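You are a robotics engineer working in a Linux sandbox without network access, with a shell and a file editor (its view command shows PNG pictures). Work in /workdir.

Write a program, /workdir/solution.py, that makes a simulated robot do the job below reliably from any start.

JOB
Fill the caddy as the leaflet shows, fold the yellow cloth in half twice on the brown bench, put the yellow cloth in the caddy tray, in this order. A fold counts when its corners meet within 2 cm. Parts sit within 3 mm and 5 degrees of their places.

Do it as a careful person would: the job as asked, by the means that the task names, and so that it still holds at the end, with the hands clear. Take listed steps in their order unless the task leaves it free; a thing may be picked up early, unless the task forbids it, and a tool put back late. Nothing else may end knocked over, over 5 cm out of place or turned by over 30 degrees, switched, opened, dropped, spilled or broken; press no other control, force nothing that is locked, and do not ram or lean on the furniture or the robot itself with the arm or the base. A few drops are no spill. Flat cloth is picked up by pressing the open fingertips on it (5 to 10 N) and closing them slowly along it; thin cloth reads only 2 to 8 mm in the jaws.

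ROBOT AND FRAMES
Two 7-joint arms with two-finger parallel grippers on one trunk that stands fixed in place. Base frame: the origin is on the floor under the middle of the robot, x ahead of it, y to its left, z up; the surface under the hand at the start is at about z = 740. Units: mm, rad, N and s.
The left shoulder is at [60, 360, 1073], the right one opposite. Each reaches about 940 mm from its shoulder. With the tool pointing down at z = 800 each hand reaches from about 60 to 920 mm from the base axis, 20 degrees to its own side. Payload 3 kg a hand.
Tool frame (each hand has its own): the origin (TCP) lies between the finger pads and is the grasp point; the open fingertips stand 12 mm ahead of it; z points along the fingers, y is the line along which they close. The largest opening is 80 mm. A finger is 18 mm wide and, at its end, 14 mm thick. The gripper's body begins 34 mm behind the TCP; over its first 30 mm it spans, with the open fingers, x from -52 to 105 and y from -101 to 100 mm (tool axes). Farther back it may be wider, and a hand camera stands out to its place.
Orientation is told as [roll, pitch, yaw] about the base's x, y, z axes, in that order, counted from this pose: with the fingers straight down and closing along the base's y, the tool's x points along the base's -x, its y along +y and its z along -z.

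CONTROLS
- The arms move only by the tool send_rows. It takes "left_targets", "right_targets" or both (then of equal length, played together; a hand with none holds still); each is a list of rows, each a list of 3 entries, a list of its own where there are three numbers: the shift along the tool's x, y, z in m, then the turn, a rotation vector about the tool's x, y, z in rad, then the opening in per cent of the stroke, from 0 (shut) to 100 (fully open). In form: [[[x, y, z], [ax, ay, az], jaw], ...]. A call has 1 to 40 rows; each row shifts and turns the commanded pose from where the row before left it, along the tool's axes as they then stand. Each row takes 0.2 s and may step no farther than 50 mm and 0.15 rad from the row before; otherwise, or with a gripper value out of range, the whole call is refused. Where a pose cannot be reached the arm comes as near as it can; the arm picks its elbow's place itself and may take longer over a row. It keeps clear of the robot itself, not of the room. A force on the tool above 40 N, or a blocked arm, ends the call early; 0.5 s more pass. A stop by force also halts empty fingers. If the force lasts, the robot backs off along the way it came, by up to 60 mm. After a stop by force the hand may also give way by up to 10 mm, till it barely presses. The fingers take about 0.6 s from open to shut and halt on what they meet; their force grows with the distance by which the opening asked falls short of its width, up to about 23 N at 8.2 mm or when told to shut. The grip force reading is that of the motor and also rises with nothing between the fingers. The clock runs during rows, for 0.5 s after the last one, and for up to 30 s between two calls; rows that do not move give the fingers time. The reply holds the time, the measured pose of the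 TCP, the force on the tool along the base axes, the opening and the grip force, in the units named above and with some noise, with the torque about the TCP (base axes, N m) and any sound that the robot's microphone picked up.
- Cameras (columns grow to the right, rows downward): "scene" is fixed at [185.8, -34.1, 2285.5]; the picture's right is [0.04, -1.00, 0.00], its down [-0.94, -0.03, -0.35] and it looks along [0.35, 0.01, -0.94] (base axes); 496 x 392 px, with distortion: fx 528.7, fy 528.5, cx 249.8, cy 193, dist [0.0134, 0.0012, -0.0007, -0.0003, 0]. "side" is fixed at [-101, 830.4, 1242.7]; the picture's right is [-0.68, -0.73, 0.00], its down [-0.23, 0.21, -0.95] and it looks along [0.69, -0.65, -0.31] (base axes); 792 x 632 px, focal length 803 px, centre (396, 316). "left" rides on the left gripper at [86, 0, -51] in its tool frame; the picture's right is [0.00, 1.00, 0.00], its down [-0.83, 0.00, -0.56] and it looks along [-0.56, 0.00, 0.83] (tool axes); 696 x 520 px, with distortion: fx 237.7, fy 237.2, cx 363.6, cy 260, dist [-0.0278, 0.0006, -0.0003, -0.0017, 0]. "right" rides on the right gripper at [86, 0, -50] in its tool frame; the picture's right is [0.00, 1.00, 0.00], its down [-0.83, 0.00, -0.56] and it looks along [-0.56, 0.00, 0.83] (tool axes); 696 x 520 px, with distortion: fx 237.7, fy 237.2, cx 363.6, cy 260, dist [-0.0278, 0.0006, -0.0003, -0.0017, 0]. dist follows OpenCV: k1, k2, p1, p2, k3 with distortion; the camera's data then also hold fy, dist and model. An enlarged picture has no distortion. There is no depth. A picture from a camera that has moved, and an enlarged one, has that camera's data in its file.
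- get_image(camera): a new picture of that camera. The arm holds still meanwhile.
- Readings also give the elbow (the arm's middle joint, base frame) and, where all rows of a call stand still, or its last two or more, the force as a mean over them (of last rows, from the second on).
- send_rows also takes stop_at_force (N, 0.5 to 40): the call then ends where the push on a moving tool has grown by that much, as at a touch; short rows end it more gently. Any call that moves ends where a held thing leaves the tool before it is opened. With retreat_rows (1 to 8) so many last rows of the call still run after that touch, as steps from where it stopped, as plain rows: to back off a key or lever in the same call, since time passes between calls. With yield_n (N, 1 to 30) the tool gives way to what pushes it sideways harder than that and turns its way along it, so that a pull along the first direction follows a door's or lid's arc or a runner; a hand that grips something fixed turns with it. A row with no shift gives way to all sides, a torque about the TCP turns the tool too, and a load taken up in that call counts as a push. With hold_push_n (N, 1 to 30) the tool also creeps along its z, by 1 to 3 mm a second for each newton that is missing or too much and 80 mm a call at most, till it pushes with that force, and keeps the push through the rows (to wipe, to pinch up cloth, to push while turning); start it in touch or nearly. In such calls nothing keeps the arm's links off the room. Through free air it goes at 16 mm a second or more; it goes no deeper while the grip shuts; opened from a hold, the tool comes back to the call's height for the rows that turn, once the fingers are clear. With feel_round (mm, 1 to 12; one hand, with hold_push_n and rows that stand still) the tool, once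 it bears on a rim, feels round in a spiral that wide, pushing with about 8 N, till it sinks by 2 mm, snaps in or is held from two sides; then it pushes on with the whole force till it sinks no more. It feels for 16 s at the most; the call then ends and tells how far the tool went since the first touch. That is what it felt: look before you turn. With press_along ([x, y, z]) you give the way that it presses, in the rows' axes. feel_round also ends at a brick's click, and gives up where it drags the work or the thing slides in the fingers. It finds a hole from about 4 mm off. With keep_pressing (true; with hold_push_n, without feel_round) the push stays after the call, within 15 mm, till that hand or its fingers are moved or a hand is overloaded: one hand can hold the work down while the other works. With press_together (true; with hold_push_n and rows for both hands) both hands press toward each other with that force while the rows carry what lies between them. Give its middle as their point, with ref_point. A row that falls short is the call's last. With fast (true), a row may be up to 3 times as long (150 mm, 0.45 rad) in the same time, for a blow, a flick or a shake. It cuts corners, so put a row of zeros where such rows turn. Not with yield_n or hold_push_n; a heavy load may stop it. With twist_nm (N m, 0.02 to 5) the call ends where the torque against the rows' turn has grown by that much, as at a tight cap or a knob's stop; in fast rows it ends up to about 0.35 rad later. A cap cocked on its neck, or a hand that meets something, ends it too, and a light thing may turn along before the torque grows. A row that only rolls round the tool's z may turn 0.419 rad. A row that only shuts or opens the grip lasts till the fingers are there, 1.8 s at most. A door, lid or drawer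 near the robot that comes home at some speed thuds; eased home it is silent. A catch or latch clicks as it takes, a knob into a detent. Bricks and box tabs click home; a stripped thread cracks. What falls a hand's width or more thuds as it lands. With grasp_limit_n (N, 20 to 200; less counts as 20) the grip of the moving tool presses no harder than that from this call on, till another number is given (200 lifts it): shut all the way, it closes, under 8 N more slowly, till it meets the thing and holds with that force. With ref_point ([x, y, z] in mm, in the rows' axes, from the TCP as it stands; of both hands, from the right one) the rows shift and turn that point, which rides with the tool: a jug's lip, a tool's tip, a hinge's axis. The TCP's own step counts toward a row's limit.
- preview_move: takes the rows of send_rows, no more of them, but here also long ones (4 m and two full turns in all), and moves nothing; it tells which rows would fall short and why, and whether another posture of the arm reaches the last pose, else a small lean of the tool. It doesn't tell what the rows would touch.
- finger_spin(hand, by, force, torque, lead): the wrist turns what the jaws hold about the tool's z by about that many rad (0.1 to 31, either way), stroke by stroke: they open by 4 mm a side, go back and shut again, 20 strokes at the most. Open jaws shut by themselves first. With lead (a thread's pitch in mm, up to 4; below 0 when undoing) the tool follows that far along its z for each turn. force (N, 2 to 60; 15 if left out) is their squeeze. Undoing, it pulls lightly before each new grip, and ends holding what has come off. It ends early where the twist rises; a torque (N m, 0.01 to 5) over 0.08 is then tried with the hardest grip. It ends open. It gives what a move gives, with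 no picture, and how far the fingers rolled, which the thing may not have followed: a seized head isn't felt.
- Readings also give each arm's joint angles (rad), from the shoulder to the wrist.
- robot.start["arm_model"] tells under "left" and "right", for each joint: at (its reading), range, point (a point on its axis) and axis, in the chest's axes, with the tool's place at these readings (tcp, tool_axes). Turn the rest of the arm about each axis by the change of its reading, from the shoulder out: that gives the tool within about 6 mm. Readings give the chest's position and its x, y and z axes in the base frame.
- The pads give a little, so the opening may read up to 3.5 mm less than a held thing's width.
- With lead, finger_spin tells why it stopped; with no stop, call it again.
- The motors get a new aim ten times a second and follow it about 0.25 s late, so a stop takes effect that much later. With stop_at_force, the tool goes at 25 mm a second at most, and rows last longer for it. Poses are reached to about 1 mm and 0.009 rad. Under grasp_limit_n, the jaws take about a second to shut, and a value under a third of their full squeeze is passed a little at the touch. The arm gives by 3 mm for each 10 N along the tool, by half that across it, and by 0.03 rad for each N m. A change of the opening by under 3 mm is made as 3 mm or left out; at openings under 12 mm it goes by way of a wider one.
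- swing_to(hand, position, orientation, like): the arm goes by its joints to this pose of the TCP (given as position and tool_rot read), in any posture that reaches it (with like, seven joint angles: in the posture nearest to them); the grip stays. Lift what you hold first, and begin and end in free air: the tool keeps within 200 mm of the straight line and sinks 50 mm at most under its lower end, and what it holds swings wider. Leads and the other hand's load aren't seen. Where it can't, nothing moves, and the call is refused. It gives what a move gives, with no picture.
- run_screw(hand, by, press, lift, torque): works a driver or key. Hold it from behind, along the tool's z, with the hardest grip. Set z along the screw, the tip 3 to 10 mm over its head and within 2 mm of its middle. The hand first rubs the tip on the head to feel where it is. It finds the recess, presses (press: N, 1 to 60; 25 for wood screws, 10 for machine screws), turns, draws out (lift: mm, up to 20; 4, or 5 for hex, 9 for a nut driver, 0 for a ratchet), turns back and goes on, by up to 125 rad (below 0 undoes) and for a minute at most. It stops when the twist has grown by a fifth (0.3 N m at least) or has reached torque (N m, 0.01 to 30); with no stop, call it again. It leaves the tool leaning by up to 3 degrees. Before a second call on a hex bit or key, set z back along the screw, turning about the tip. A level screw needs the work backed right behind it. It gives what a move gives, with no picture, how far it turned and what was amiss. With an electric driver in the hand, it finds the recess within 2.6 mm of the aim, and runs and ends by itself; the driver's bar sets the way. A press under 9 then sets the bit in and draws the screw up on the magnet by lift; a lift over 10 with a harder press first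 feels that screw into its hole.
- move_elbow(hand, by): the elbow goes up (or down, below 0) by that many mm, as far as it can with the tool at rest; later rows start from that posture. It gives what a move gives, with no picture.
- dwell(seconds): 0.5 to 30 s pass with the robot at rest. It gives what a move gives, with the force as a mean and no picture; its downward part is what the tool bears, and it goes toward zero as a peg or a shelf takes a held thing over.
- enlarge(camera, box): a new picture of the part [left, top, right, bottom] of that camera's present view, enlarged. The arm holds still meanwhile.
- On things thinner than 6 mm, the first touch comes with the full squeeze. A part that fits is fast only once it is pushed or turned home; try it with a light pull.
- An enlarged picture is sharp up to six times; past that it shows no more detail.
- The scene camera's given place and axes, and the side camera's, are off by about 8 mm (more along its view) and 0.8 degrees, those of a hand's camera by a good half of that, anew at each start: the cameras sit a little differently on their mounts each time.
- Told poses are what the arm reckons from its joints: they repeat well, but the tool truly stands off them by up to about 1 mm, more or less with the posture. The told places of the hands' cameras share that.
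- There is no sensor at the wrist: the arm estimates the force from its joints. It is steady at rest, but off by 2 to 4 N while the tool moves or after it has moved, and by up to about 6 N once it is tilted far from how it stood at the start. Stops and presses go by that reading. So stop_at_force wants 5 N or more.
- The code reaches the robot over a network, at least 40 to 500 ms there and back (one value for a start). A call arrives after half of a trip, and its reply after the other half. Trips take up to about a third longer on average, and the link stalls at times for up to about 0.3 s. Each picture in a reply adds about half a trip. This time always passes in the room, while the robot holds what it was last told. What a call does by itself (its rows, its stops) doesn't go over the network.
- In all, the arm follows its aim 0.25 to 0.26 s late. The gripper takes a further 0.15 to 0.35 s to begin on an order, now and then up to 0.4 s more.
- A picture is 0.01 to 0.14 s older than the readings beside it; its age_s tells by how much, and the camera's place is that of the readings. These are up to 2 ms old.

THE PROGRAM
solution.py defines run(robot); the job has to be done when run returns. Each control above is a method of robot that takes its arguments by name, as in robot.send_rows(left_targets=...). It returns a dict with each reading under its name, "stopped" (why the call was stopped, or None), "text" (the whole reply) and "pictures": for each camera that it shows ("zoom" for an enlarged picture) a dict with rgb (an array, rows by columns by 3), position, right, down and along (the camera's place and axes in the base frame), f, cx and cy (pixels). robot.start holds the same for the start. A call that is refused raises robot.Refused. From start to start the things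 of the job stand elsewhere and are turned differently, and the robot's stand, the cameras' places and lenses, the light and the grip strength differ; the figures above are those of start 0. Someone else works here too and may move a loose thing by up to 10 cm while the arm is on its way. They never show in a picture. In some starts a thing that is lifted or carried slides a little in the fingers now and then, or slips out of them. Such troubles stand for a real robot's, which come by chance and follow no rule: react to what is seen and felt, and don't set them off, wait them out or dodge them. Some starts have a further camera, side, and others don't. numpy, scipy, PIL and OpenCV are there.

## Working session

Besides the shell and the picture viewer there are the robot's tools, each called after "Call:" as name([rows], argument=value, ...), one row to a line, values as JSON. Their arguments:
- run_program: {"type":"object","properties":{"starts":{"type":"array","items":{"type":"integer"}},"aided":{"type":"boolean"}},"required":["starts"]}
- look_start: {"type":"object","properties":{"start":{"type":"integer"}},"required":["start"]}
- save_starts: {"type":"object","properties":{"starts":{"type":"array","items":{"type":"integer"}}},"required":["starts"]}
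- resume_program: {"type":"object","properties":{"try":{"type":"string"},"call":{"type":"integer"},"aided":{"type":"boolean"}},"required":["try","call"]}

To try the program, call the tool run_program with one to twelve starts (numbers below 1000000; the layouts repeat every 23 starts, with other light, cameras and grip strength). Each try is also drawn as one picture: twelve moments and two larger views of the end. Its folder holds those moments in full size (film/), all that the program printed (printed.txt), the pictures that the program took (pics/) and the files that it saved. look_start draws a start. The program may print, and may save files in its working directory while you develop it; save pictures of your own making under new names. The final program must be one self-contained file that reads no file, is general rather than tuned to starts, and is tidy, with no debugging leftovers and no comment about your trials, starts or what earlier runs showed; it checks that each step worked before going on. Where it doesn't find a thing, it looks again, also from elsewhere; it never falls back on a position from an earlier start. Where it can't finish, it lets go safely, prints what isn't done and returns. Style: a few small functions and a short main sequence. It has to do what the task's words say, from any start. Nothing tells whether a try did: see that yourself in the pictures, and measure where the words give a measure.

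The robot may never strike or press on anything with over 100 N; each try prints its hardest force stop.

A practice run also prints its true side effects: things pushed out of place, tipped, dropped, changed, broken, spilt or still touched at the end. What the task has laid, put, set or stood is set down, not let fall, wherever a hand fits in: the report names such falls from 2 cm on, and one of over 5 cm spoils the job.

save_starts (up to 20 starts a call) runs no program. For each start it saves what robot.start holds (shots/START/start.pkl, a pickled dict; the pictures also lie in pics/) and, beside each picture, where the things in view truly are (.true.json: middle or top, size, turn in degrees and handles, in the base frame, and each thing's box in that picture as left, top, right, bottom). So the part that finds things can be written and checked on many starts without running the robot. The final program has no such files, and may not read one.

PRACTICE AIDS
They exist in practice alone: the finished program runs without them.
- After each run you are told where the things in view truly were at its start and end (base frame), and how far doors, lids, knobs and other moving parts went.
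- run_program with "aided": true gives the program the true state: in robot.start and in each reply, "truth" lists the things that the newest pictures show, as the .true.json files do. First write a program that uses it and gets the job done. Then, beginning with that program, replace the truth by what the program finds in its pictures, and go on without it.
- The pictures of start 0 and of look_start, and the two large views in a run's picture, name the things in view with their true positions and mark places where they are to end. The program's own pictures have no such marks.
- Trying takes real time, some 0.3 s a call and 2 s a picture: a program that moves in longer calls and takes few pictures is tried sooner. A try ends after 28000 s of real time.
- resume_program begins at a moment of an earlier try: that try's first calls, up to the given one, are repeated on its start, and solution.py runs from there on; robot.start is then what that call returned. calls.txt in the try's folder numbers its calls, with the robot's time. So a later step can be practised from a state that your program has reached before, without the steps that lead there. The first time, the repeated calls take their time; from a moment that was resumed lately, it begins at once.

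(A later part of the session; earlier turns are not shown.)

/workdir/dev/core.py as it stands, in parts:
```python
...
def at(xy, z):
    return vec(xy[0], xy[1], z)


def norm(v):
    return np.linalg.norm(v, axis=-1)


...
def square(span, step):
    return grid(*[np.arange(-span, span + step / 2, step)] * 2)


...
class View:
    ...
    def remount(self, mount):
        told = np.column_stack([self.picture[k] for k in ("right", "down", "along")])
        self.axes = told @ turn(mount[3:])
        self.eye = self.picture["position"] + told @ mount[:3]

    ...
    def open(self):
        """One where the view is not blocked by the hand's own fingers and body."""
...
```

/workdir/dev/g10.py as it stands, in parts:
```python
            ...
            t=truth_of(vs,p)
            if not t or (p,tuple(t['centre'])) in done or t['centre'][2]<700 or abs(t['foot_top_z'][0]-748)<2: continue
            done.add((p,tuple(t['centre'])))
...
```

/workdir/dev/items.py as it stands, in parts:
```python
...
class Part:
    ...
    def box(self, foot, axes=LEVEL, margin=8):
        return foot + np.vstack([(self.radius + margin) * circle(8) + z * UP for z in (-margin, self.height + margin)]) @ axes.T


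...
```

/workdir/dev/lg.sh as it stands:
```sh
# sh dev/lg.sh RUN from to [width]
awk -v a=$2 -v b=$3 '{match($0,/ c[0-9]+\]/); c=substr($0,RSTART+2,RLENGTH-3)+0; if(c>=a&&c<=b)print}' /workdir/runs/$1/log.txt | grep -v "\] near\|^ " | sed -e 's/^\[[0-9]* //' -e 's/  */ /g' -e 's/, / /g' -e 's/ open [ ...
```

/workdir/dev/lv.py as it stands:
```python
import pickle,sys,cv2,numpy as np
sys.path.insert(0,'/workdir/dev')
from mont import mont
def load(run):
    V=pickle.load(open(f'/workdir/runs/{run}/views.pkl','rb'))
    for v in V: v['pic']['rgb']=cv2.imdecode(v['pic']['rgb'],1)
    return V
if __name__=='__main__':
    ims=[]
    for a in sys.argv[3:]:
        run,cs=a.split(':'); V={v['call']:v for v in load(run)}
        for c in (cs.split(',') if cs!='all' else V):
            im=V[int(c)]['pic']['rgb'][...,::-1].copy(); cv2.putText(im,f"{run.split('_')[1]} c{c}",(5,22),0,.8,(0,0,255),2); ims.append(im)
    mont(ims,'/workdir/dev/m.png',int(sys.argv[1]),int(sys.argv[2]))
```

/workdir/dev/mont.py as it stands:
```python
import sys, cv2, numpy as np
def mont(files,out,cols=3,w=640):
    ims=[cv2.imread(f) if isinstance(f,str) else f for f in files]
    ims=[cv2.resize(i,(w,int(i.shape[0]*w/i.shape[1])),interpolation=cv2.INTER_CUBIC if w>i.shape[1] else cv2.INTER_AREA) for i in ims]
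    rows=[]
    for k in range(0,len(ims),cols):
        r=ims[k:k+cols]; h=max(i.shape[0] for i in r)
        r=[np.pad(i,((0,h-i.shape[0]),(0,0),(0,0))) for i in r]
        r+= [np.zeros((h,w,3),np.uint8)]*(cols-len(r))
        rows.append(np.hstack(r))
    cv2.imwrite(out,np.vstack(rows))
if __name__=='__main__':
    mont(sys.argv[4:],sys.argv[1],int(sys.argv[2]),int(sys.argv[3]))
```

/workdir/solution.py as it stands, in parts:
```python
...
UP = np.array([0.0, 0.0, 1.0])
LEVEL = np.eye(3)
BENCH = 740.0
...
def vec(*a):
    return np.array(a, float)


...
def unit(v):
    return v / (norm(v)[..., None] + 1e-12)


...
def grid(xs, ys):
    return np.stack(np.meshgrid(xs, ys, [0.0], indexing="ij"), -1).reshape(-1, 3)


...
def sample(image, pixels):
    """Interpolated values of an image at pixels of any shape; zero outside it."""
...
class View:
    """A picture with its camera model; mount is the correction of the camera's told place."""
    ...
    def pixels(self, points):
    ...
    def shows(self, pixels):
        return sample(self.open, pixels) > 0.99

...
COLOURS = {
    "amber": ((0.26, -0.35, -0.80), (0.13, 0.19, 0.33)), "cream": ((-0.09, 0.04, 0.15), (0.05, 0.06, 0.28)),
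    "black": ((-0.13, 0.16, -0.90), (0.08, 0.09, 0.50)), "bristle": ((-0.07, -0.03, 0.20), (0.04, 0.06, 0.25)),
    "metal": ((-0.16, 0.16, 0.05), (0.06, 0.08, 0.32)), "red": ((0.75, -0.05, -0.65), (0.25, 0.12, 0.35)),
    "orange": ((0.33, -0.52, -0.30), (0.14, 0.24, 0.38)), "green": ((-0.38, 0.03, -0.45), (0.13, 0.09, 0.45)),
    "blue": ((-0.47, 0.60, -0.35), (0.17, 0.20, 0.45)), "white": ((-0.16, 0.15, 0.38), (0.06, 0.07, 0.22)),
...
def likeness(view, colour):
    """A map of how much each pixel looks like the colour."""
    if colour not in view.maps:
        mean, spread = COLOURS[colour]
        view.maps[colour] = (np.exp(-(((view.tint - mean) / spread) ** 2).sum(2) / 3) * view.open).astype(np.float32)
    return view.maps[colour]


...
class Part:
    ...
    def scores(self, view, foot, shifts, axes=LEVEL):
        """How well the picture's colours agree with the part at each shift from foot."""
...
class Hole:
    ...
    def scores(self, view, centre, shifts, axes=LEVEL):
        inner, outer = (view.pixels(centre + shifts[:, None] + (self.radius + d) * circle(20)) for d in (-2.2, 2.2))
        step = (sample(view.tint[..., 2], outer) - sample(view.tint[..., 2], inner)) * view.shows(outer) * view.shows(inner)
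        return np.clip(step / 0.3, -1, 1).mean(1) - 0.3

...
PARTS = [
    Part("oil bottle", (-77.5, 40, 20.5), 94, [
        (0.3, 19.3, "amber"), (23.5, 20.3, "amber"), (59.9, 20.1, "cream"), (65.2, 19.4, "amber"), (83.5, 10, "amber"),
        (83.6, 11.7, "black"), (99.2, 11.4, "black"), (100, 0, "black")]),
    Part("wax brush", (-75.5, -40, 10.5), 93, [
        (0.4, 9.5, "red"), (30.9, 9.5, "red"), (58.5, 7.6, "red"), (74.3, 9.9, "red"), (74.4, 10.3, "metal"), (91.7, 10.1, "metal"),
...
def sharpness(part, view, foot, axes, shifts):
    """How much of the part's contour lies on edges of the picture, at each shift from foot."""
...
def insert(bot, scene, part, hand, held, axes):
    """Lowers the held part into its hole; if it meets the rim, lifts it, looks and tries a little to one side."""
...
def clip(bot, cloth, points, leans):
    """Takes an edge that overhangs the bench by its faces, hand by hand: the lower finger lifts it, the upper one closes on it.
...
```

View /workdir/dev/m.png

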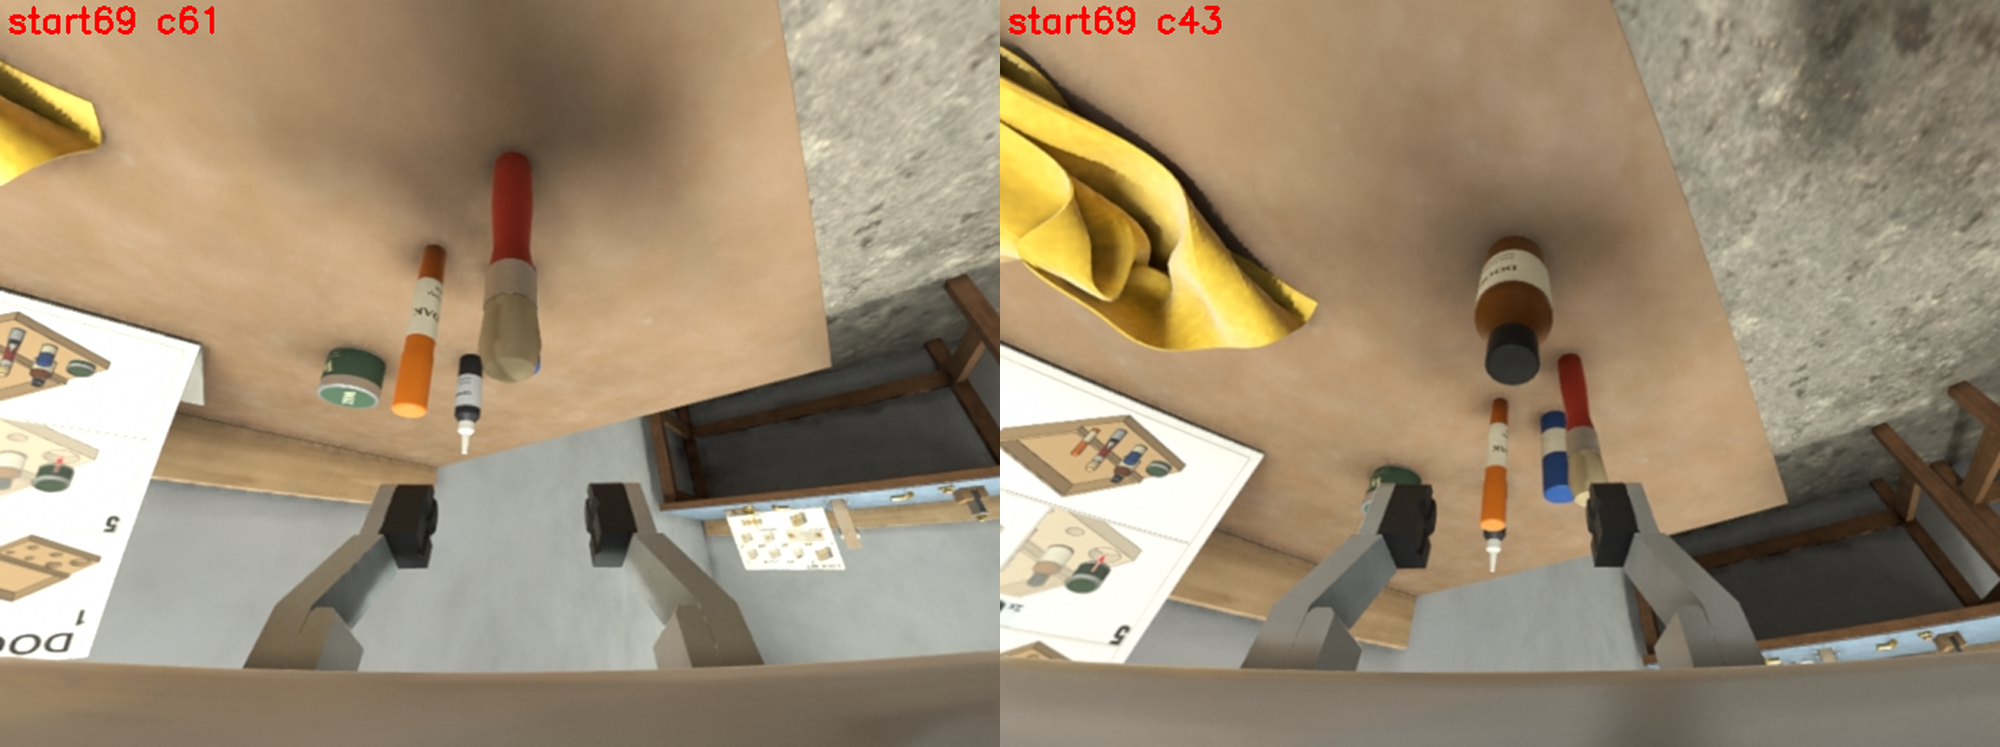

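```bash
cd /workdir/dev; cat g8.py | head -20; cat > h1.py <<'E'
import sys; sys.path.insert(0,'/workdir')
from solution import *
from lv import load
def mk(v): return View(v['pic'], v['mount'], v['hand'], v['tool'])
if __name__=='__main__':
    V={v['call']:v for v in load('067_start69')}
    for c in (61,43):
        view=mk(V[c]); part=PARTS[1]; foot=vec(637,292,740)
        pts=foot+part.points; facing=(part.normals*unit(view.eye-pts)).sum(1)
        for col in set(part.colours):
            m=(part.colours==col)&(facing>0.4)
            px=view.pixels(pts[m]); print(c,col,np.median(sample(view.tint,px),0),COLOURS[col],np.median(sample(view.soft,px),0), sample(likeness(view,col),px).mean())
        px = view.pixels(grid(np.arange(540, 1000, 8), np.arange(-320, 320, 8) + np.clip(view.eye[1], -200, 200)) + BENCH * UP)
        rgb = sample(view.soft, px[view.shows(px)]) + 1
        warm = (rgb[:, 0] > 1.1 * rgb[:, 2]) & (rgb[:, 0] < 2 * rgb[:, 2]); print(np.median(rgb[warm],0), warm.mean(), part.scores(view,foot,np.zeros((1,3))), sharpness(part,view,foot,LEVEL,np.zeros((1,3))))
E
python h1.py; cd ..; cat runs/067_start*/log.txt | grep "\] spot" | awk '{print $4,$NF}' | sort | awk '{a[$1]=a[$1]" "$2} END{for(k in a) print k,a[k]}'
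```

```text
# offline: multi-view search on the surveys of a run
from g1 import *
import time
def surveys(run):
    V=load(run); out=[]; cur=[]
    for v in V:
        p=v['tool'][0]; key=(round(p[0]),round(p[2]))
        if 'dist' in v['pic'] and any(abs(p[0]-x)<4 and abs(p[2]-z)<4 for x,z in ((670,1100),(600,1130),(680,1020),(720,1000))):
            if abs(p[0]-670)<4 and v['hand']=='left' and cur: out.append(cur); cur=[]
            cur.append(v)
    if cur: out.append(cur)
    return out
def truth_of(vs,p):
    ts=[tru(v,p) for v in vs if tru(v,p)]
    return ts[-1] if ts else None
if __name__=='__main__':
    ims=[]
    for r in sorted(glob.glob('/workdir/runs/'+sys.argv[1])):
        run=os.path.basename(r); done=set()
        for vs in surveys(run)[1:]:
61 bristle [-0.02 -0.06 -0.4 ] ((-0.07, -0.03, 0.2), (0.04, 0.06, 0.25)) [123.76 106.89  75.67] 0.1689904
61 metal [-0.02  0.05 -0.44] ((-0.16, 0.16, 0.05), (0.06, 0.08, 0.32)) [115.92  98.8   78.61] 0.036218483
61 red [ 0.78 -0.06 -1.12] ((0.75, -0.05, -0.65), (0.25, 0.12, 0.35)) [100.1   32.05  20.55] 0.5323079
[191.72 161.28 123.7 ] 0.8741573033707866 [0.17] [0.84]
43 bristle [-0.05 -0.03 -0.3 ] ((-0.07, -0.03, 0.2), (0.04, 0.06, 0.25)) [126.73 109.2   76.6 ] 0.049896058
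43 metal [-0.02  0.07 -0.39] ((-0.16, 0.16, 0.05), (0.06, 0.08, 0.32)) [107.64  93.61  75.97] 0.07402901
43 red [ 0.77 -0.07 -1.03] ((0.75, -0.05, -0.65), (0.25, 0.12, 0.35)) [100.79  32.41  20.19] 0.58654463
[174.17 145.91 111.78] 0.8306480486931614 [0.22] [0.7]
oil  0.6 0.6 0.64 0.66 0.67 0.68 0.7 0.7 0.72 0.73 0.73 0.73 0.74 0.74 0.75 0.76 0.77
touch-up  0.54 0.58 0.6 0.61 0.61 0.61 0.63 0.66 0.67 0.68 0.68 0.7 0.71 0.71 0.77 0.78
wax  0.17 0.17 0.17 0.18 0.18 0.18 0.18 0.18 0.18 0.18 0.18 0.18 0.18 0.19 0.25 0.25 0.25 0.43 0.46 0.47 0.47 0.51 0.53 0.53 0.54 0.57 0.58 0.58 0.58 0.59 0.6 0.6 0.64 0.64 0.65 0.65 0.65 0.66 0.67 0.67 0.67 0.67 0.68 0.69 0.71 0.71 0.73 0.73 0.73
graphite  0.5 0.52 0.54 0.54 0.56 0.58 0.59 0.6 0.62 0.63 0.64 0.64 0.64 0.66 0.75
filler  0.4 0.41 0.56 0.6 0.62 0.62 0.62 0.63 0.63 0.63 0.64 0.66 0.67 0.7 0.7 0.71 0.72 0.72 0.75 0.84
```

```bash
cd /workdir/dev; cat > h2.py <<'E'
from h1 import *
import glob,os,pickle
D={c:[] for c in COLOURS}; SC={p.name:[] for p in PARTS}
for r in sorted(glob.glob('/workdir/runs/06[457]_*')):
    run=os.path.basename(r); V=load(run)
    for v in V[:90]:
        if 'dist' not in v['pic']: continue
        view=mk(v); view.remount(V[-1]['mounts'][v['hand']])
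        for part in PARTS:
            t=[t for t in v['truth'] or [] if t['name'].endswith(part.name.split()[-1])]
            if not t or t[0]['tilt']>1 or abs(t[0]['foot_top_z'][0]-740)>0.6: continue
            foot=at(t[0]['centre'],740)
            if norm(foot-view.eye)>420 or not view.shows(view.pixels(part.box(foot,margin=0))).all(): continue
            sh=sharpness(part,view,foot,LEVEL,square(1,1)).max()
            if sh<0.6: continue
            pts=foot+part.points; facing=(part.normals*unit(view.eye-pts)).sum(1)
            SC[part.name].append((part.scores(view,foot,np.zeros((1,3)))[0],sh,run,v['call']))
            for col in set(part.colours):
                m=(part.colours==col)&(facing>0.4)
                if m.sum()>3: D[col].append(np.r_[np.median(sample(view.tint,view.pixels(pts[m])),0),PARTS.index(part)])
pickle.dump((D,SC),open('h2.pkl','wb'))
for c,d in D.items():
    d=np.array(d)
    for k in np.unique(d[:,3]):
        e=d[d[:,3]==k,:3]; print(c,int(k),len(e),'lo',np.percentile(e,2,0),'med',np.median(e,0),'hi',np.percentile(e,98,0),'corr',np.corrcoef(e.T)[2,:2],COLOURS[c])
for n,s in SC.items(): print(n,len(s),np.percentile([x[0] for x in s],[0,1,5,20,50]))
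E
timeout 550 python h2.py
```

```text
amber 0 154 lo [ 0.26 -0.48 -1.09] med [ 0.29 -0.4  -0.83] hi [ 0.31 -0.3  -0.64] corr [ 0.12 -0.37] ((0.26, -0.35, -0.8), (0.13, 0.19, 0.33))
cream 0 85 lo [-0.14  0.01 -0.22] med [-0.11  0.06  0.14] hi [-0.04  0.09  0.42] corr [-0.84  0.75] ((-0.09, 0.04, 0.15), (0.05, 0.06, 0.28))
cream 2 230 lo [-0.14  0.01 -0.18] med [-0.1   0.06  0.16] hi [-0.05  0.09  0.36] corr [-0.79  0.72] ((-0.09, 0.04, 0.15), (0.05, 0.06, 0.28))
cream 4 200 lo [-0.14  0.01 -0.35] med [-0.12  0.07  0.12] hi [-0.04  0.12  0.36] corr [-0.83  0.68] ((-0.09, 0.04, 0.15), (0.05, 0.06, 0.28))
black 0 154 lo [-0.17  0.16 -0.93] med [-0.15  0.17 -0.49] hi [-0.14  0.2  -0.14] corr [-0.3   0.31] ((-0.13, 0.16, -0.9), (0.08, 0.09, 0.5))
black 5 385 lo [-0.16  0.11 -1.3 ] med [-0.12  0.19 -1.01] hi [-0.05  0.24 -0.69] corr [-0.33 -0.05] ((-0.13, 0.16, -0.9), (0.08, 0.09, 0.5))
bristle 1 242 lo [-0.09 -0.07 -0.4 ] med [-0.07 -0.03  0.11] hi [-0.01 -0.01  0.33] corr [-0.76  0.76] ((-0.07, -0.03, 0.2), (0.04, 0.06, 0.25))
metal 1 202 lo [-0.07 -0.   -0.54] med [-0.03  0.06 -0.28] hi [ 0.01  0.09 -0.14] corr [-0.61  0.46] ((-0.16, 0.16, 0.05), (0.06, 0.08, 0.32))
metal 3 345 lo [-0.21  0.09 -0.17] med [-0.17  0.16  0.1 ] hi [-0.08  0.21  0.55] corr [-0.39  0.71] ((-0.16, 0.16, 0.05), (0.06, 0.08, 0.32))
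metal 5 258 lo [-0.2   0.12 -0.51] med [-0.16  0.2   0.02] hi [-0.08  0.23  0.24] corr [-0.6   0.56] ((-0.16, 0.16, 0.05), (0.06, 0.08, 0.32))
red 1 207 lo [ 0.57 -0.07 -1.13] med [ 0.77 -0.05 -0.75] hi [ 0.81 -0.02 -0.57] corr [0.09 0.3 ] ((0.75, -0.05, -0.65), (0.25, 0.12, 0.35))
orange 2 299 lo [ 0.19 -0.67 -0.59] med [ 0.33 -0.57 -0.28] hi [ 0.41 -0.3   0.13] corr [-0.57  0.02] ((0.33, -0.52, -0.3), (0.14, 0.24, 0.38))
green 3 345 lo [-0.43 -0.01 -0.84] med [-0.36  0.02 -0.34] hi [-0.18  0.2   0.55] corr [0.74 0.87] ((-0.38, 0.03, -0.45), (0.13, 0.09, 0.45))
blue 4 312 lo [-0.56  0.55 -0.75] med [-0.51  0.66 -0.29] hi [-0.39  0.7   0.04] corr [ 0.31 -0.52] ((-0.47, 0.6, -0.35), (0.17, 0.2, 0.45))
white 5 385 lo [-0.18  0.12  0.05] med [-0.15  0.15  0.33] hi [-0.11  0.2   0.55] corr [-0.51  0.47] ((-0.16, 0.15, 0.38), (0.06, 0.07, 0.22))
oil bottle 154 [0.3  0.35 0.42 0.51 0.62]
wax brush 242 [0.12 0.14 0.17 0.37 0.49]
touch-up pen 299 [0.12 0.27 0.37 0.46 0.55]
wax tin 345 [0.08 0.09 0.19 0.5  0.58]
filler stick 312 [0.26 0.28 0.42 0.51 0.61]
graphite puffer 385 [0.29 0.34 0.39 0.51 0.59]
```

```bash
cd /workdir; for s in 70 71 73 76 77 79 87; do echo "== $s: $(grep 'STATE\|TROUBLE\|CLOSE\|TRAY\|FILLED\|real' runs/067_start$s/log.txt | sed -n '/FILLED/,$p' | sed -e 's/^\[[0-9]* c\([0-9]*\)\] /\1:/' -e 's/STATE //' -e 's/HALF [0-9]* MISS \([0-9]*\).*/m\1/' -e 's/ \[[0-9. ,]*\] TRUE.*//' -e 's/open_out [0-9]* [0-9]* m[0-9]*/o/' | tr '\n' ';')"; done; cd dev; python f2.py '067_*' | cut -c1-230
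```

```text
== 70: 184:FILLED 358;188:None o;206:0 o;224:0 o;240:0 o;256:0 o;274:0 o;291:0 o;307:0 o;325:0 o;341:0 o;358:0 o;376:0 slide_out 0 0 m393;385:0 slide_out 1 0 m395;394:0 slide_out 2 0 m395;403:0 slide_out 3 0 m395;412:0 slide_out 4 0 m395;421:0 slide_out 5 0 m394;430:0 o;446:0 slide_out 0 0 m374;455:0 slide_out 1 0 m373;464:0 slide_out 2 0 m373;473:0 fold 3 0 m372;495:1 turn_round 0 0 m315;504:1 slide_out 1 0 m309;512:1 fold 2 0 m315;536:CLOSE 0.0 m10;536:2 slide_out 0 0 m10;544:2 stow 1 0 m11;557:TRAY m17;559:CLOSE 0.0 m17;559:real 2126;
== 71: 177:FILLED 371;181:None o;199:0 o;216:0 o;232:0 o;240:TROUBLE the pinch did not take;244:0 o;260:0 o;276:0 o;293:0 o;309:0 o;327:0 o;343:0 o;359:0 slide_out 0 0 m393;368:0 fold 1 0 m393;390:1 turn_round 0 0 m316;398:1 slide_out 1 0 m317;406:1 fold 2 0 m318;430:CLOSE 0.0 m12;430:2 slide_out 0 0 m12;438:2 stow 1 0 m13;451:TRAY m15;453:CLOSE 9.2 m15;453:real 1812;
== 73: 228:FILLED 423;232:None o;250:0 o;266:0 slide_out 0 0 m397;275:0 slide_out 1 0 m399;284:0 fold 2 0 m398;306:1 turn_round 0 0 m317;314:1 slide_out 1 0 m317;322:1 fold 2 0 m318;346:CLOSE 0.0 m6;346:2 slide_out 0 0 m6;354:2 stow 1 0 m5;367:TRAY m10;381:None o;399:0 o;416:0 o;432:0 o;448:0 slide_out 0 0 m395;457:0 slide_out 1 0 m396;466:0 slide_out 2 0 m396;475:0 fold 3 0 m396;497:1 turn_round 0 0 m317;505:1 slide_out 1 0 m317;513:1 fold 2 0 m316;537:CLOSE 0.0 m7;537:2 slide_out 0 0 m7;545:2 stow 1 0 m8;558:TRAY m9;560:CLOSE 0.0 m9;560:real 1933;
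== 76: 183:FILLED 370;187:None o;207:0 o;223:0 o;239:0 slide_out 0 1 m396;248:0 fold 1 1 m396;270:1 turn_round 0 1 m316;278:1 slide_out 1 1 m315;286:1 o;302:0 o;318:0 slide_out 0 0 m396;327:0 fold 1 0 m394;349:1 turn_round 0 0 m316;357:1 slide_out 1 0 m317;365:1 fold 2 0 m317;389:CLOSE 0.0 m11;389:2 slide_out 0 0 m11;397:2 stow 1 0 m13;410:TRAY m4;412:CLOSE 0.0 m4;412:real 1393;
== 77: 167:FILLED 362;171:None o;190:0 o;206:0 o;222:0 slide_out 0 0 m396;231:0 fold 1 0 m395;253:1 turn_round 0 0 m317;261:1 slide_out 1 0 m318;269:1 fold 2 0 m319;293:CLOSE 0.0 m8;293:2 slide_out 0 0 m8;301:2 stow 1 0 m6;314:TRAY m11;316:CLOSE 9.8 m11;316:real 1017;
== 79: 160:FILLED 350;164:None o;185:0 o;201:0 o;218:0 o;234:0 o;250:0 o;269:0 slide_out 0 0 m387;278:0 slide_out 1 0 m389;287:0 slide_out 2 0 m388;296:0 slide_out 3 0 m388;305:0 slide_out 4 0 m386;314:0 slide_out 5 0 m385;323:0 o;343:0 o;359:0 slide_out 0 2 m391;368:0 fold 1 2 m388;390:1 turn_round 0 2 m315;399:1 slide_out 1 2 m312;407:1 fold 2 2 m313;431:CLOSE 0.0 m17;431:2 slide_out 0 2 m17;439:2 stow 1 2 m16;452:TRAY m19;454:CLOSE 12.5 m19;454:real 1764;
== 87: 145:FILLED 300;149:None o;162:0 o;178:0 o;194:0 slide_out 0 0 m391;203:0 fold 1 0 m413;225:1 turn_round 0 0 m315;233:1 slide_out 1 0 m314;241:1 fold 2 0 m314;265:CLOSE 0.0 m8;265:2 slide_out 0 0 m8;273:2 stow 1 0 m8;287:TRAY m9;299:None o;317:0 o;333:0 o;349:0 o;365:0 slide_out 0 0 m395;374:0 slide_out 1 0 m392;383:0 slide_out 2 0 m391;392:0 slide_out 3 0 m391;401:0 slide_out 4 0 m390;410:0 slide_out 5 0 m390;419:0 o;435:0 slide_out 0 1 m393;444:0 slide_out 1 1 m437;453:0 slide_out 2 1 m440;462:0 slide_out 3 1 m441;471:0 slide_out 4 1 m441;480:0 slide_out 5 1 m440;489:0 o;507:0 o;526:0 slide_out 0 1 m396;535:0 slide_out 1 1 m394;544:0 slide_out 2 1 m392;553:0 slide_out 3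 1 m393;562:0 slide_out 4 1 m392;571:0 slide_out 5 1 m392;580:0 o;596:0 slide_out 0 2 m393;605:0 slide_out 1 2 m442;614:0 slide_out 2 2 m442;623:0 slide_out 3 2 m442;628:real 2255;
start70 F1 dep [12. 13.] z [740 728] 0.7 [2.1, 2.5] under (529,354) seen-true (3,2) (2,0) moved (2,0) top-bot L (1,0) R (-1,1) 
start70   F2 dep [14.  9.] z 735 0.7 [2.8, 3.7] before near (0,1) far (0,-1) under (539,221) seen-true (4,6) apex fi (3,5) | rel bottom: fi (4,6) ni (8,5) no (8,6) 
start70        STATE 2 slide_out (538,221,742) (4,6) (8,5) (8,6) MISS 10
start70        STATE 2 stow (497,213,732) (8,7) (5,6) (5,7) MISS 11
start70        TRAY (722,-254,749) (7,6) (14,10) (11,10) MISS 17
start71 F1 dep [12. 10.] z [735 732] 0.7 [1.9, 2.2] under (529,161) seen-true (2,-1) (2,3) moved (2,0) top-bot L (0,1) R (-1,4) 
start71   F2 dep [12. 12.] z 739 0.7 [2.6, 2.9] before near (5,0) far (0,0) under (536,70) seen-true (1,0) apex fi (8,8) | rel bottom: fi (8,8) ni (8,9) no (3,5) 
start71        STATE 2 slide_out (536,71,744) (8,8) (8,9) (3,5) MISS 12
start71        STATE 2 stow (495,71,736) (8,8) (8,10) (3,6) MISS 13
start71        TRAY (716,-455,750) (7,7) (9,12) (4,7) MISS 15
start73 F1 dep [13. 12.] z [735 734] 0.7 [2.1, 2.1] under (550,157) seen-true (3,2) (0,2) moved (0,0) top-bot L (1,-3) R (-2,0) 
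start73   F2 dep [11. 14.] z 737 0.7 [3.1, 3.8] before near (0,2) far (-3,-2) under (538,51) seen-true (4,2) apex fi (5,4) | rel bottom: fi (5,4) ni (3,1) no (3,-1) 
start73        STATE 2 slide_out (537,52,742) (5,4) (3,1) (3,-1) MISS 6
start73        STATE 2 stow (499,75,734) (4,3) (2,1) (2,-2) MISS 5
start73        TRAY (712,-552,750) (5,2) (8,6) (3,2) MISS 10
start73 F1 dep [14.  7.] z [729 741] 0.7 [2.3, 2.1] under (554,174) seen-true (3,1) (2,1) moved (-6,2) top-bot L (5,-3) R (-1,3) 
start73   F2 dep [14. 13.] z 732 0.7 [4.2, 4.0] before near (3,3) far (-2,-5) under (542,56) seen-true (2,1) apex fi (5,-3) | rel bottom: fi (5,-4) ni (-1,-1) no (-2,-3) 
start73        STATE 2 slide_out (541,56,743) (5,-4) (-1,-1) (-2,-3) MISS 7
start73        STATE 2 stow (500,74,735) (5,-4) (-1,0) (-3,-3) MISS 8
start73        TRAY (716,-558,750) (-1,-3) (4,4) (-1,2) MISS 9
start76 F1 dep [12. 12.] z [738 732] 0.7 [1.8, 2.3] under (534,134) seen-true (3,1) (1,1) moved (1,1) top-bot L (-7,-2) R (3,0) 
start76 F1 dep [11.  9.] z [739 729] 0.7 [1.8, 2.1] under (528,150) seen-true (2,2) (0,0) moved (0,0) top-bot L (2,-1) R (2,1) 
start76   F2 dep [12. 14.] z 736 0.7 [3.9, 2.8] before near (0,-2) far (-2,-2) under (544,67) seen-true (4,2) apex fi (4,2) | rel bottom: fi (4,2) ni (-1,-7) no (-3,-7) 
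start76        STATE 2 slide_out (544,69,742) (4,2) (-1,-7) (-3,-7) MISS 11
start76        STATE 2 stow (501,77,731) (4,2) (-4,-7) (-5,-7) MISS 13
start76        TRAY (710,-556,751) (1,0) (3,-3) (0,-2) MISS 4
start77 F1 dep [13. 12.] z [739 732] 0.7 [1.8, 3.2] under (527,134) seen-true (2,2) (-2,3) moved (1,0) top-bot L (5,2) R (-1,1) 
start77   F2 dep [14. 13.] z 739 0.7 [2.8, 3.4] before near (2,1) far (2,-5) under (534,70) seen-true (1,1) apex fi (6,4) | rel bottom: fi (6,4) ni (7,3) no (6,2) 
start77        STATE 2 slide_out (534,70,744) (6,4) (7,3) (6,2) MISS 8
start77        STATE 2 stow (500,74,743) (5,4) (6,2) (5,1) MISS 6
start77        TRAY (709,-549,753) (3,3) (10,4) (7,2) MISS 11
start79 F1 dep [12.  7.] z [731 726] 0.7 [3.1, 2.6] under (550,278) seen-true (2,1) (3,1) moved (0,-2) top-bot L (-1,-3) R (6,9) 
start79   F2 dep [13. 12.] z 728 0.7 [3.4, 3.1] before near (5,-6) far (-4,0) under (530,106) seen-true (0,1) apex fi (11,12) | rel bottom: fi (13,11) ni (3,6) no (6,5) 
start79        STATE 2 slide_out (526,107,742) (13,11) (3,6) (6,5) MISS 17
start79        STATE 2 stow (495,111,736) (12,10) (3,6) (6,4) MISS 16
start79        TRAY (726,-363,750) (14,13) (11,11) (7,7) MISS 19
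start87 F1 dep [11. 13.] z [731 740] 0.7 [3.3, 2.6] under (552,152) seen-true (3,1) (-1,2) moved (-1,0) top-bot L (3,4) R (-2,3) 
start87   F2 dep [11. 13.] z 733 0.7 [3.3, 4.3] before near (1,2) far (3,-3) under (540,66) seen-true (0,-1) apex fi (0,0) | rel bottom: fi (0,1) ni (-4,-4) no (-4,-6) 
start87        STATE 2 slide_out (540,67,744) (0,1) (-4,-4) (-4,-6) MISS 8
start87        STATE 2 stow (502,77,736) (2,0) (-4,-4) (-4,-6) MISS 8
start87        TRAY (713,-755,750) (0,-3) (5,4) (2,-2) MISS 9
```

```bash
cd /workdir; sh dev/lg.sh 067_start73 367 368; sh dev/lg.sh 067_start87 287 288; sh dev/lg.sh 067_start76 278 286; for s in 70 71 73 76 77 79 87; do grep -A1 "\] TRAY" runs/067_start$s/log.txt | grep oblong; done; for s in 70 73 79 87; do echo == $s; grep "\] overhang\|STATE 0 slide\|STATE 0 fold" runs/067_start$s/log.txt | sed -e 's/^\[[0-9]* //' -e 's/HALF.*MISS [0-9]* //' -e 's/, / /g' | awk '/overhang/{o=$3" "$4; next}{print o, $0; o=""}' | head -24 | cut -c1-130; done
```

```text
c367] TRAY HALF 5 MISS 10 [[712 -552 750] [710 -549 752] [706 -544 754] [710 -547 749]]
c367] oblong [149.46 124.51 138.91 146.84] 1.08
c367] shake
c368] AT 777 -469 -0.16 -0.99
c287] TRAY HALF 6 MISS 9 [[715 -753 754] [709 -750 755] [716 -755 749] [713 -755 750]]
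c287] oblong [150.88 125.21 141.83 154.35] 1.105
c287] shake
c288] AT 778 -673 0.68 -0.74
c278] SEEN 0.52 True TRUE [[541 86 741] [541 83 742] [855 78 742] [856 71 741]]
c278] oblong [157.04 325.69 157.59 313.63] 1.017
c278] oblong [157.04 325.69 157.59 313.63] 1.017
c278] overhang -22.8 -20.7
c278] STATE 1 slide_out 1 1 HALF 7 MISS 315 [[541 86 741] [541 83 742] [855 78 742] [856 71 741]]
c280] still 1.0 1243
c283] slid TRUE [[504 76 738] [504 73 739] [819 72 742] [820 66 741]]
c286] SEEN 0.52 True TRUE [[504 76 738] [504 73 739] [819 72 742] [820 66 741]]
c286] oblong [155.66 331.5 158.05 314.08] 1.018
c286] oblong [155.66 331.5 158.05 314.08] 1.018
c286] STATE 1 open_out 2 1 HALF 6 MISS 316 [[504 76 738] [504 73 739] [819 72 742] [820 66 741]]
c286] pairs [((1.91) (505.0) (-78.0) (837.0) (-81.0)) ((1.91) (837.0) (-81.0) (505.0) (-78.0)) ((1.87) (506.0) (78.0) (820.0) (74.0)) ((1.87) (820.0) (74.0) (506.0) (78.0))]
c286] flap None 0
c286] hold {'left': (([527. -39.]) 90 (0.13)) 'right': (([794. -69.]) 0 (0.34))}
[1254 c557] oblong [146.38 136.3  146.39 162.48] 1.083
[1069 c451] oblong [154.78 143.85 155.59 155.46] 1.052
[694 c367] oblong [149.46 124.51 138.91 146.84] 1.08
[1173 c558] oblong [150.1  154.55 152.86 160.23] 1.042
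[906 c410] oblong [154.39 142.41 155.15 138.32] 1.063
[702 c314] oblong [158.21 149.36 155.15 163.42] 1.036
[1140 c452] oblong [158.19 144.11 149.24 165.27] 1.056
[613 c287] oblong [150.88 125.21 141.83 154.35] 1.105
== 70
3.9 -0.0 c376] STATE 0 slide_out 0 0 [[517 60 741] [753 64 744] [750 376 744] [515 375 741]]
3.9 16.0 c385] STATE 0 slide_out 1 0 [[501 65 736] [738 56 744] [750 372 744] [515 378 741]]
3.6 15.8 c394] STATE 0 slide_out 2 0 [[501 65 736] [738 56 744] [750 372 744] [515 378 741]]
9.5 15.2 c403] STATE 0 slide_out 3 0 [[501 63 735] [738 57 744] [745 373 744] [508 375 738]]
11.4 15.0 c412] STATE 0 slide_out 4 0 [[500 63 733] [736 57 744] [744 373 744] [507 375 737]]
10.7 17.6 c421] STATE 0 slide_out 5 0 [[498 63 731] [733 56 744] [743 372 744] [507 376 737]]
-31.8 -15.9 c446] STATE 0 slide_out 0 0 [[731 69 743] [532 79 741] [551 397 741] [743 380 743]]
7.4 13.2 c455] STATE 0 slide_out 1 0 [[699 55 743] [502 61 732] [512 378 741] [707 367 743]]
8.2 15.0 c464] STATE 0 slide_out 2 0 [[695 54 743] [500 62 729] [511 378 741] [706 365 743]]
15.0 15.8 c473] STATE 0 fold 3 0 [[694 55 743] [499 60 728] [504 375 740] [700 366 743]]
== 73
1.1 -21.8 c266] STATE 0 slide_out 0 0 [[754 148 743] [784 -151 775] [540 -186 741] [517 130 746]]
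16.5 4.9 c275] STATE 0 slide_out 1 0 [[740 160 743] [761 -142 775] [513 -168 741] [502 149 739]]
16.4 14.6 c284] STATE 0 fold 2 0 [[740 158 743] [750 -144 776] [502 -161 734] [502 155 735]]
-3.7 -24.9 c448] STATE 0 slide_out 0 0 [[757 132 743] [521 110 741] [543 -200 741] [772 -115 767]]
14.2 7.9 c457] STATE 0 slide_out 1 0 [[739 159 743] [503 148 734] [510 -164 741] [743 -90 767]]
16.0 9.3 c466] STATE 0 slide_out 2 0 [[735 162 743] [500 150 731] [508 -162 741] [740 -87 768]]
17.2 10.3 c475] STATE 0 fold 3 0 [[733 164 743] [499 151 729] [507 -161 741] [739 -86 768]]
== 79
6.3 -13.3 c269] STATE 0 slide_out 0 0 [[512 262 742] [531 -55 741] [765 -31 743] [768 188 786]]
14.5 6.5 c278] STATE 0 slide_out 1 0 [[503 273 732] [508 -40 726] [739 -36 743] [749 183 783]]
17.1 8.3 c287] STATE 0 slide_out 2 0 [[500 274 731] [506 -36 718] [728 -40 743] [743 176 782]]
17.1 6.0 c296] STATE 0 slide_out 3 0 [[501 276 731] [508 -31 708] [721 -43 743] [738 172 781]]
14.7 6.3 c305] STATE 0 slide_out 4 0 [[502 277 729] [518 -34 701] [711 -48 743] [734 166 781]]
15.5 9.1 c314] STATE 0 slide_out 5 0 [[501 278 727] [516 -30 692] [700 -52 743] [728 161 781]]
-0.9 -4.5 c359] STATE 0 slide_out 0 2 [[519 277 744] [522 -37 741] [754 -34 742] [753 278 743]]
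14.8 9.6 c368] STATE 0 fold 1 2 [[503 273 731] [508 -38 726] [737 -37 743] [735 276 743]]
== 87
4.1 -25.0 c194] STATE 0 slide_out 0 0 [[780 -154 741] [543 -180 744] [514 133 741] [752 137 743]]
13.9 16.1 c203] STATE 0 fold 1 0 [[781 -155 741] [501 -158 740] [504 152 731] [739 145 743]]
2.2 -21.5 c365] STATE 0 slide_out 0 0 [[771 -142 743] [790 138 761] [516 160 741] [539 -152 741]]
11.9 -0.5 c374] STATE 0 slide_out 1 0 [[737 -161 742] [773 119 761] [506 156 730] [515 -153 723]]
13.0 4.7 c383] STATE 0 slide_out 2 0 [[721 -167 743] [768 112 761] [504 158 728] [513 -146 711]]
15.6 7.6 c392] STATE 0 slide_out 3 0 [[709 -172 743] [763 105 761] [501 159 727] [519 -147 704]]
16.7 6.6 c401] STATE 0 slide_out 4 0 [[698 -176 743] [760 99 761] [501 161 726] [522 -142 694]]
16.1 7.3 c410] STATE 0 slide_out 5 0 [[686 -181 743] [757 92 761] [501 162 724] [520 -143 685]]
-37.5 -44.5 c435] STATE 0 slide_out 0 1 [[813 -142 772] [812 109 741] [557 156 741] [562 -159 741]]
12.4 -0.7 c444] STATE 0 slide_out 1 1 [[815 -154 742] [815 135 741] [506 155 736] [514 -154 723]]
10.4 0.3 c453] STATE 0 slide_out 2 1 [[797 -172 742] [811 136 741] [506 158 728] [518 -145 707]]
15.1 8.0 c462] STATE 0 slide_out 3 1 [[780 -181 742] [807 131 741] [501 160 727] [520 -144 699]]
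16.1 5.1 c471] STATE 0 slide_out 4 1 [[770 -187 742] [804 125 741] [501 162 726] [523 -143 688]]
16.2 8.5 c480] STATE 0 slide_out 5 1 [[757 -194 742] [802 117 741] [501 164 724] [519 -141 679]]
-18.0 -1.8 c526] STATE 0 slide_out 0 1 [[754 -158 745] [746 119 742] [538 174 741] [520 -139 741]]
11.8 6.2 c535] STATE 0 slide_out 1 1 [[740 -162 744] [715 116 742] [506 155 731] [508 -155 729]]
12.9 3.8 c544] STATE 0 slide_out 2 1 [[729 -166 744] [711 112 742] [504 155 729] [511 -151 719]]
15.3 0.4 c553] STATE 0 slide_out 3 1 [[717 -171 744] [707 108 742] [502 158 730] [519 -146 704]]
17.7 8.4 c562] STATE 0 slide_out 4 1 [[700 -178 744] [703 101 742] [500 159 729] [520 -143 698]]
16.0 3.9 c571] STATE 0 slide_out 5 1 [[691 -182 744] [700 97 742] [500 160 727] [525 -143 689]]
-78.8 -58.8 c596] STATE 0 slide_out 0 2 [[829 -149 776] [817 124 741] [598 169 741] [577 -144 741]]
10.9 7.0 c605] STATE 0 slide_out 1 2 [[818 -159 741] [815 145 741] [506 154 730] [508 -157 728]]
16.0 4.0 c614] STATE 0 slide_out 2 2 [[808 -166 741] [810 147 741] [502 153 729] [511 -154 720]]
15.4 -0.3 c623] STATE 0 slide_out 3 2 [[796 -173 741] [809 141 741] [502 157 730] [519 -145 705]]
```

```bash
cd /workdir; python dev/lv.py 4 640 067_start73:367 067_start87:287 067_start70:557 067_start79:452 067_start70:536,559 067_start71:430,453 067_start73:346,560 067_start76:389,412 067_start77:293,316 067_start79:431,454
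```

```text
(no output)
```

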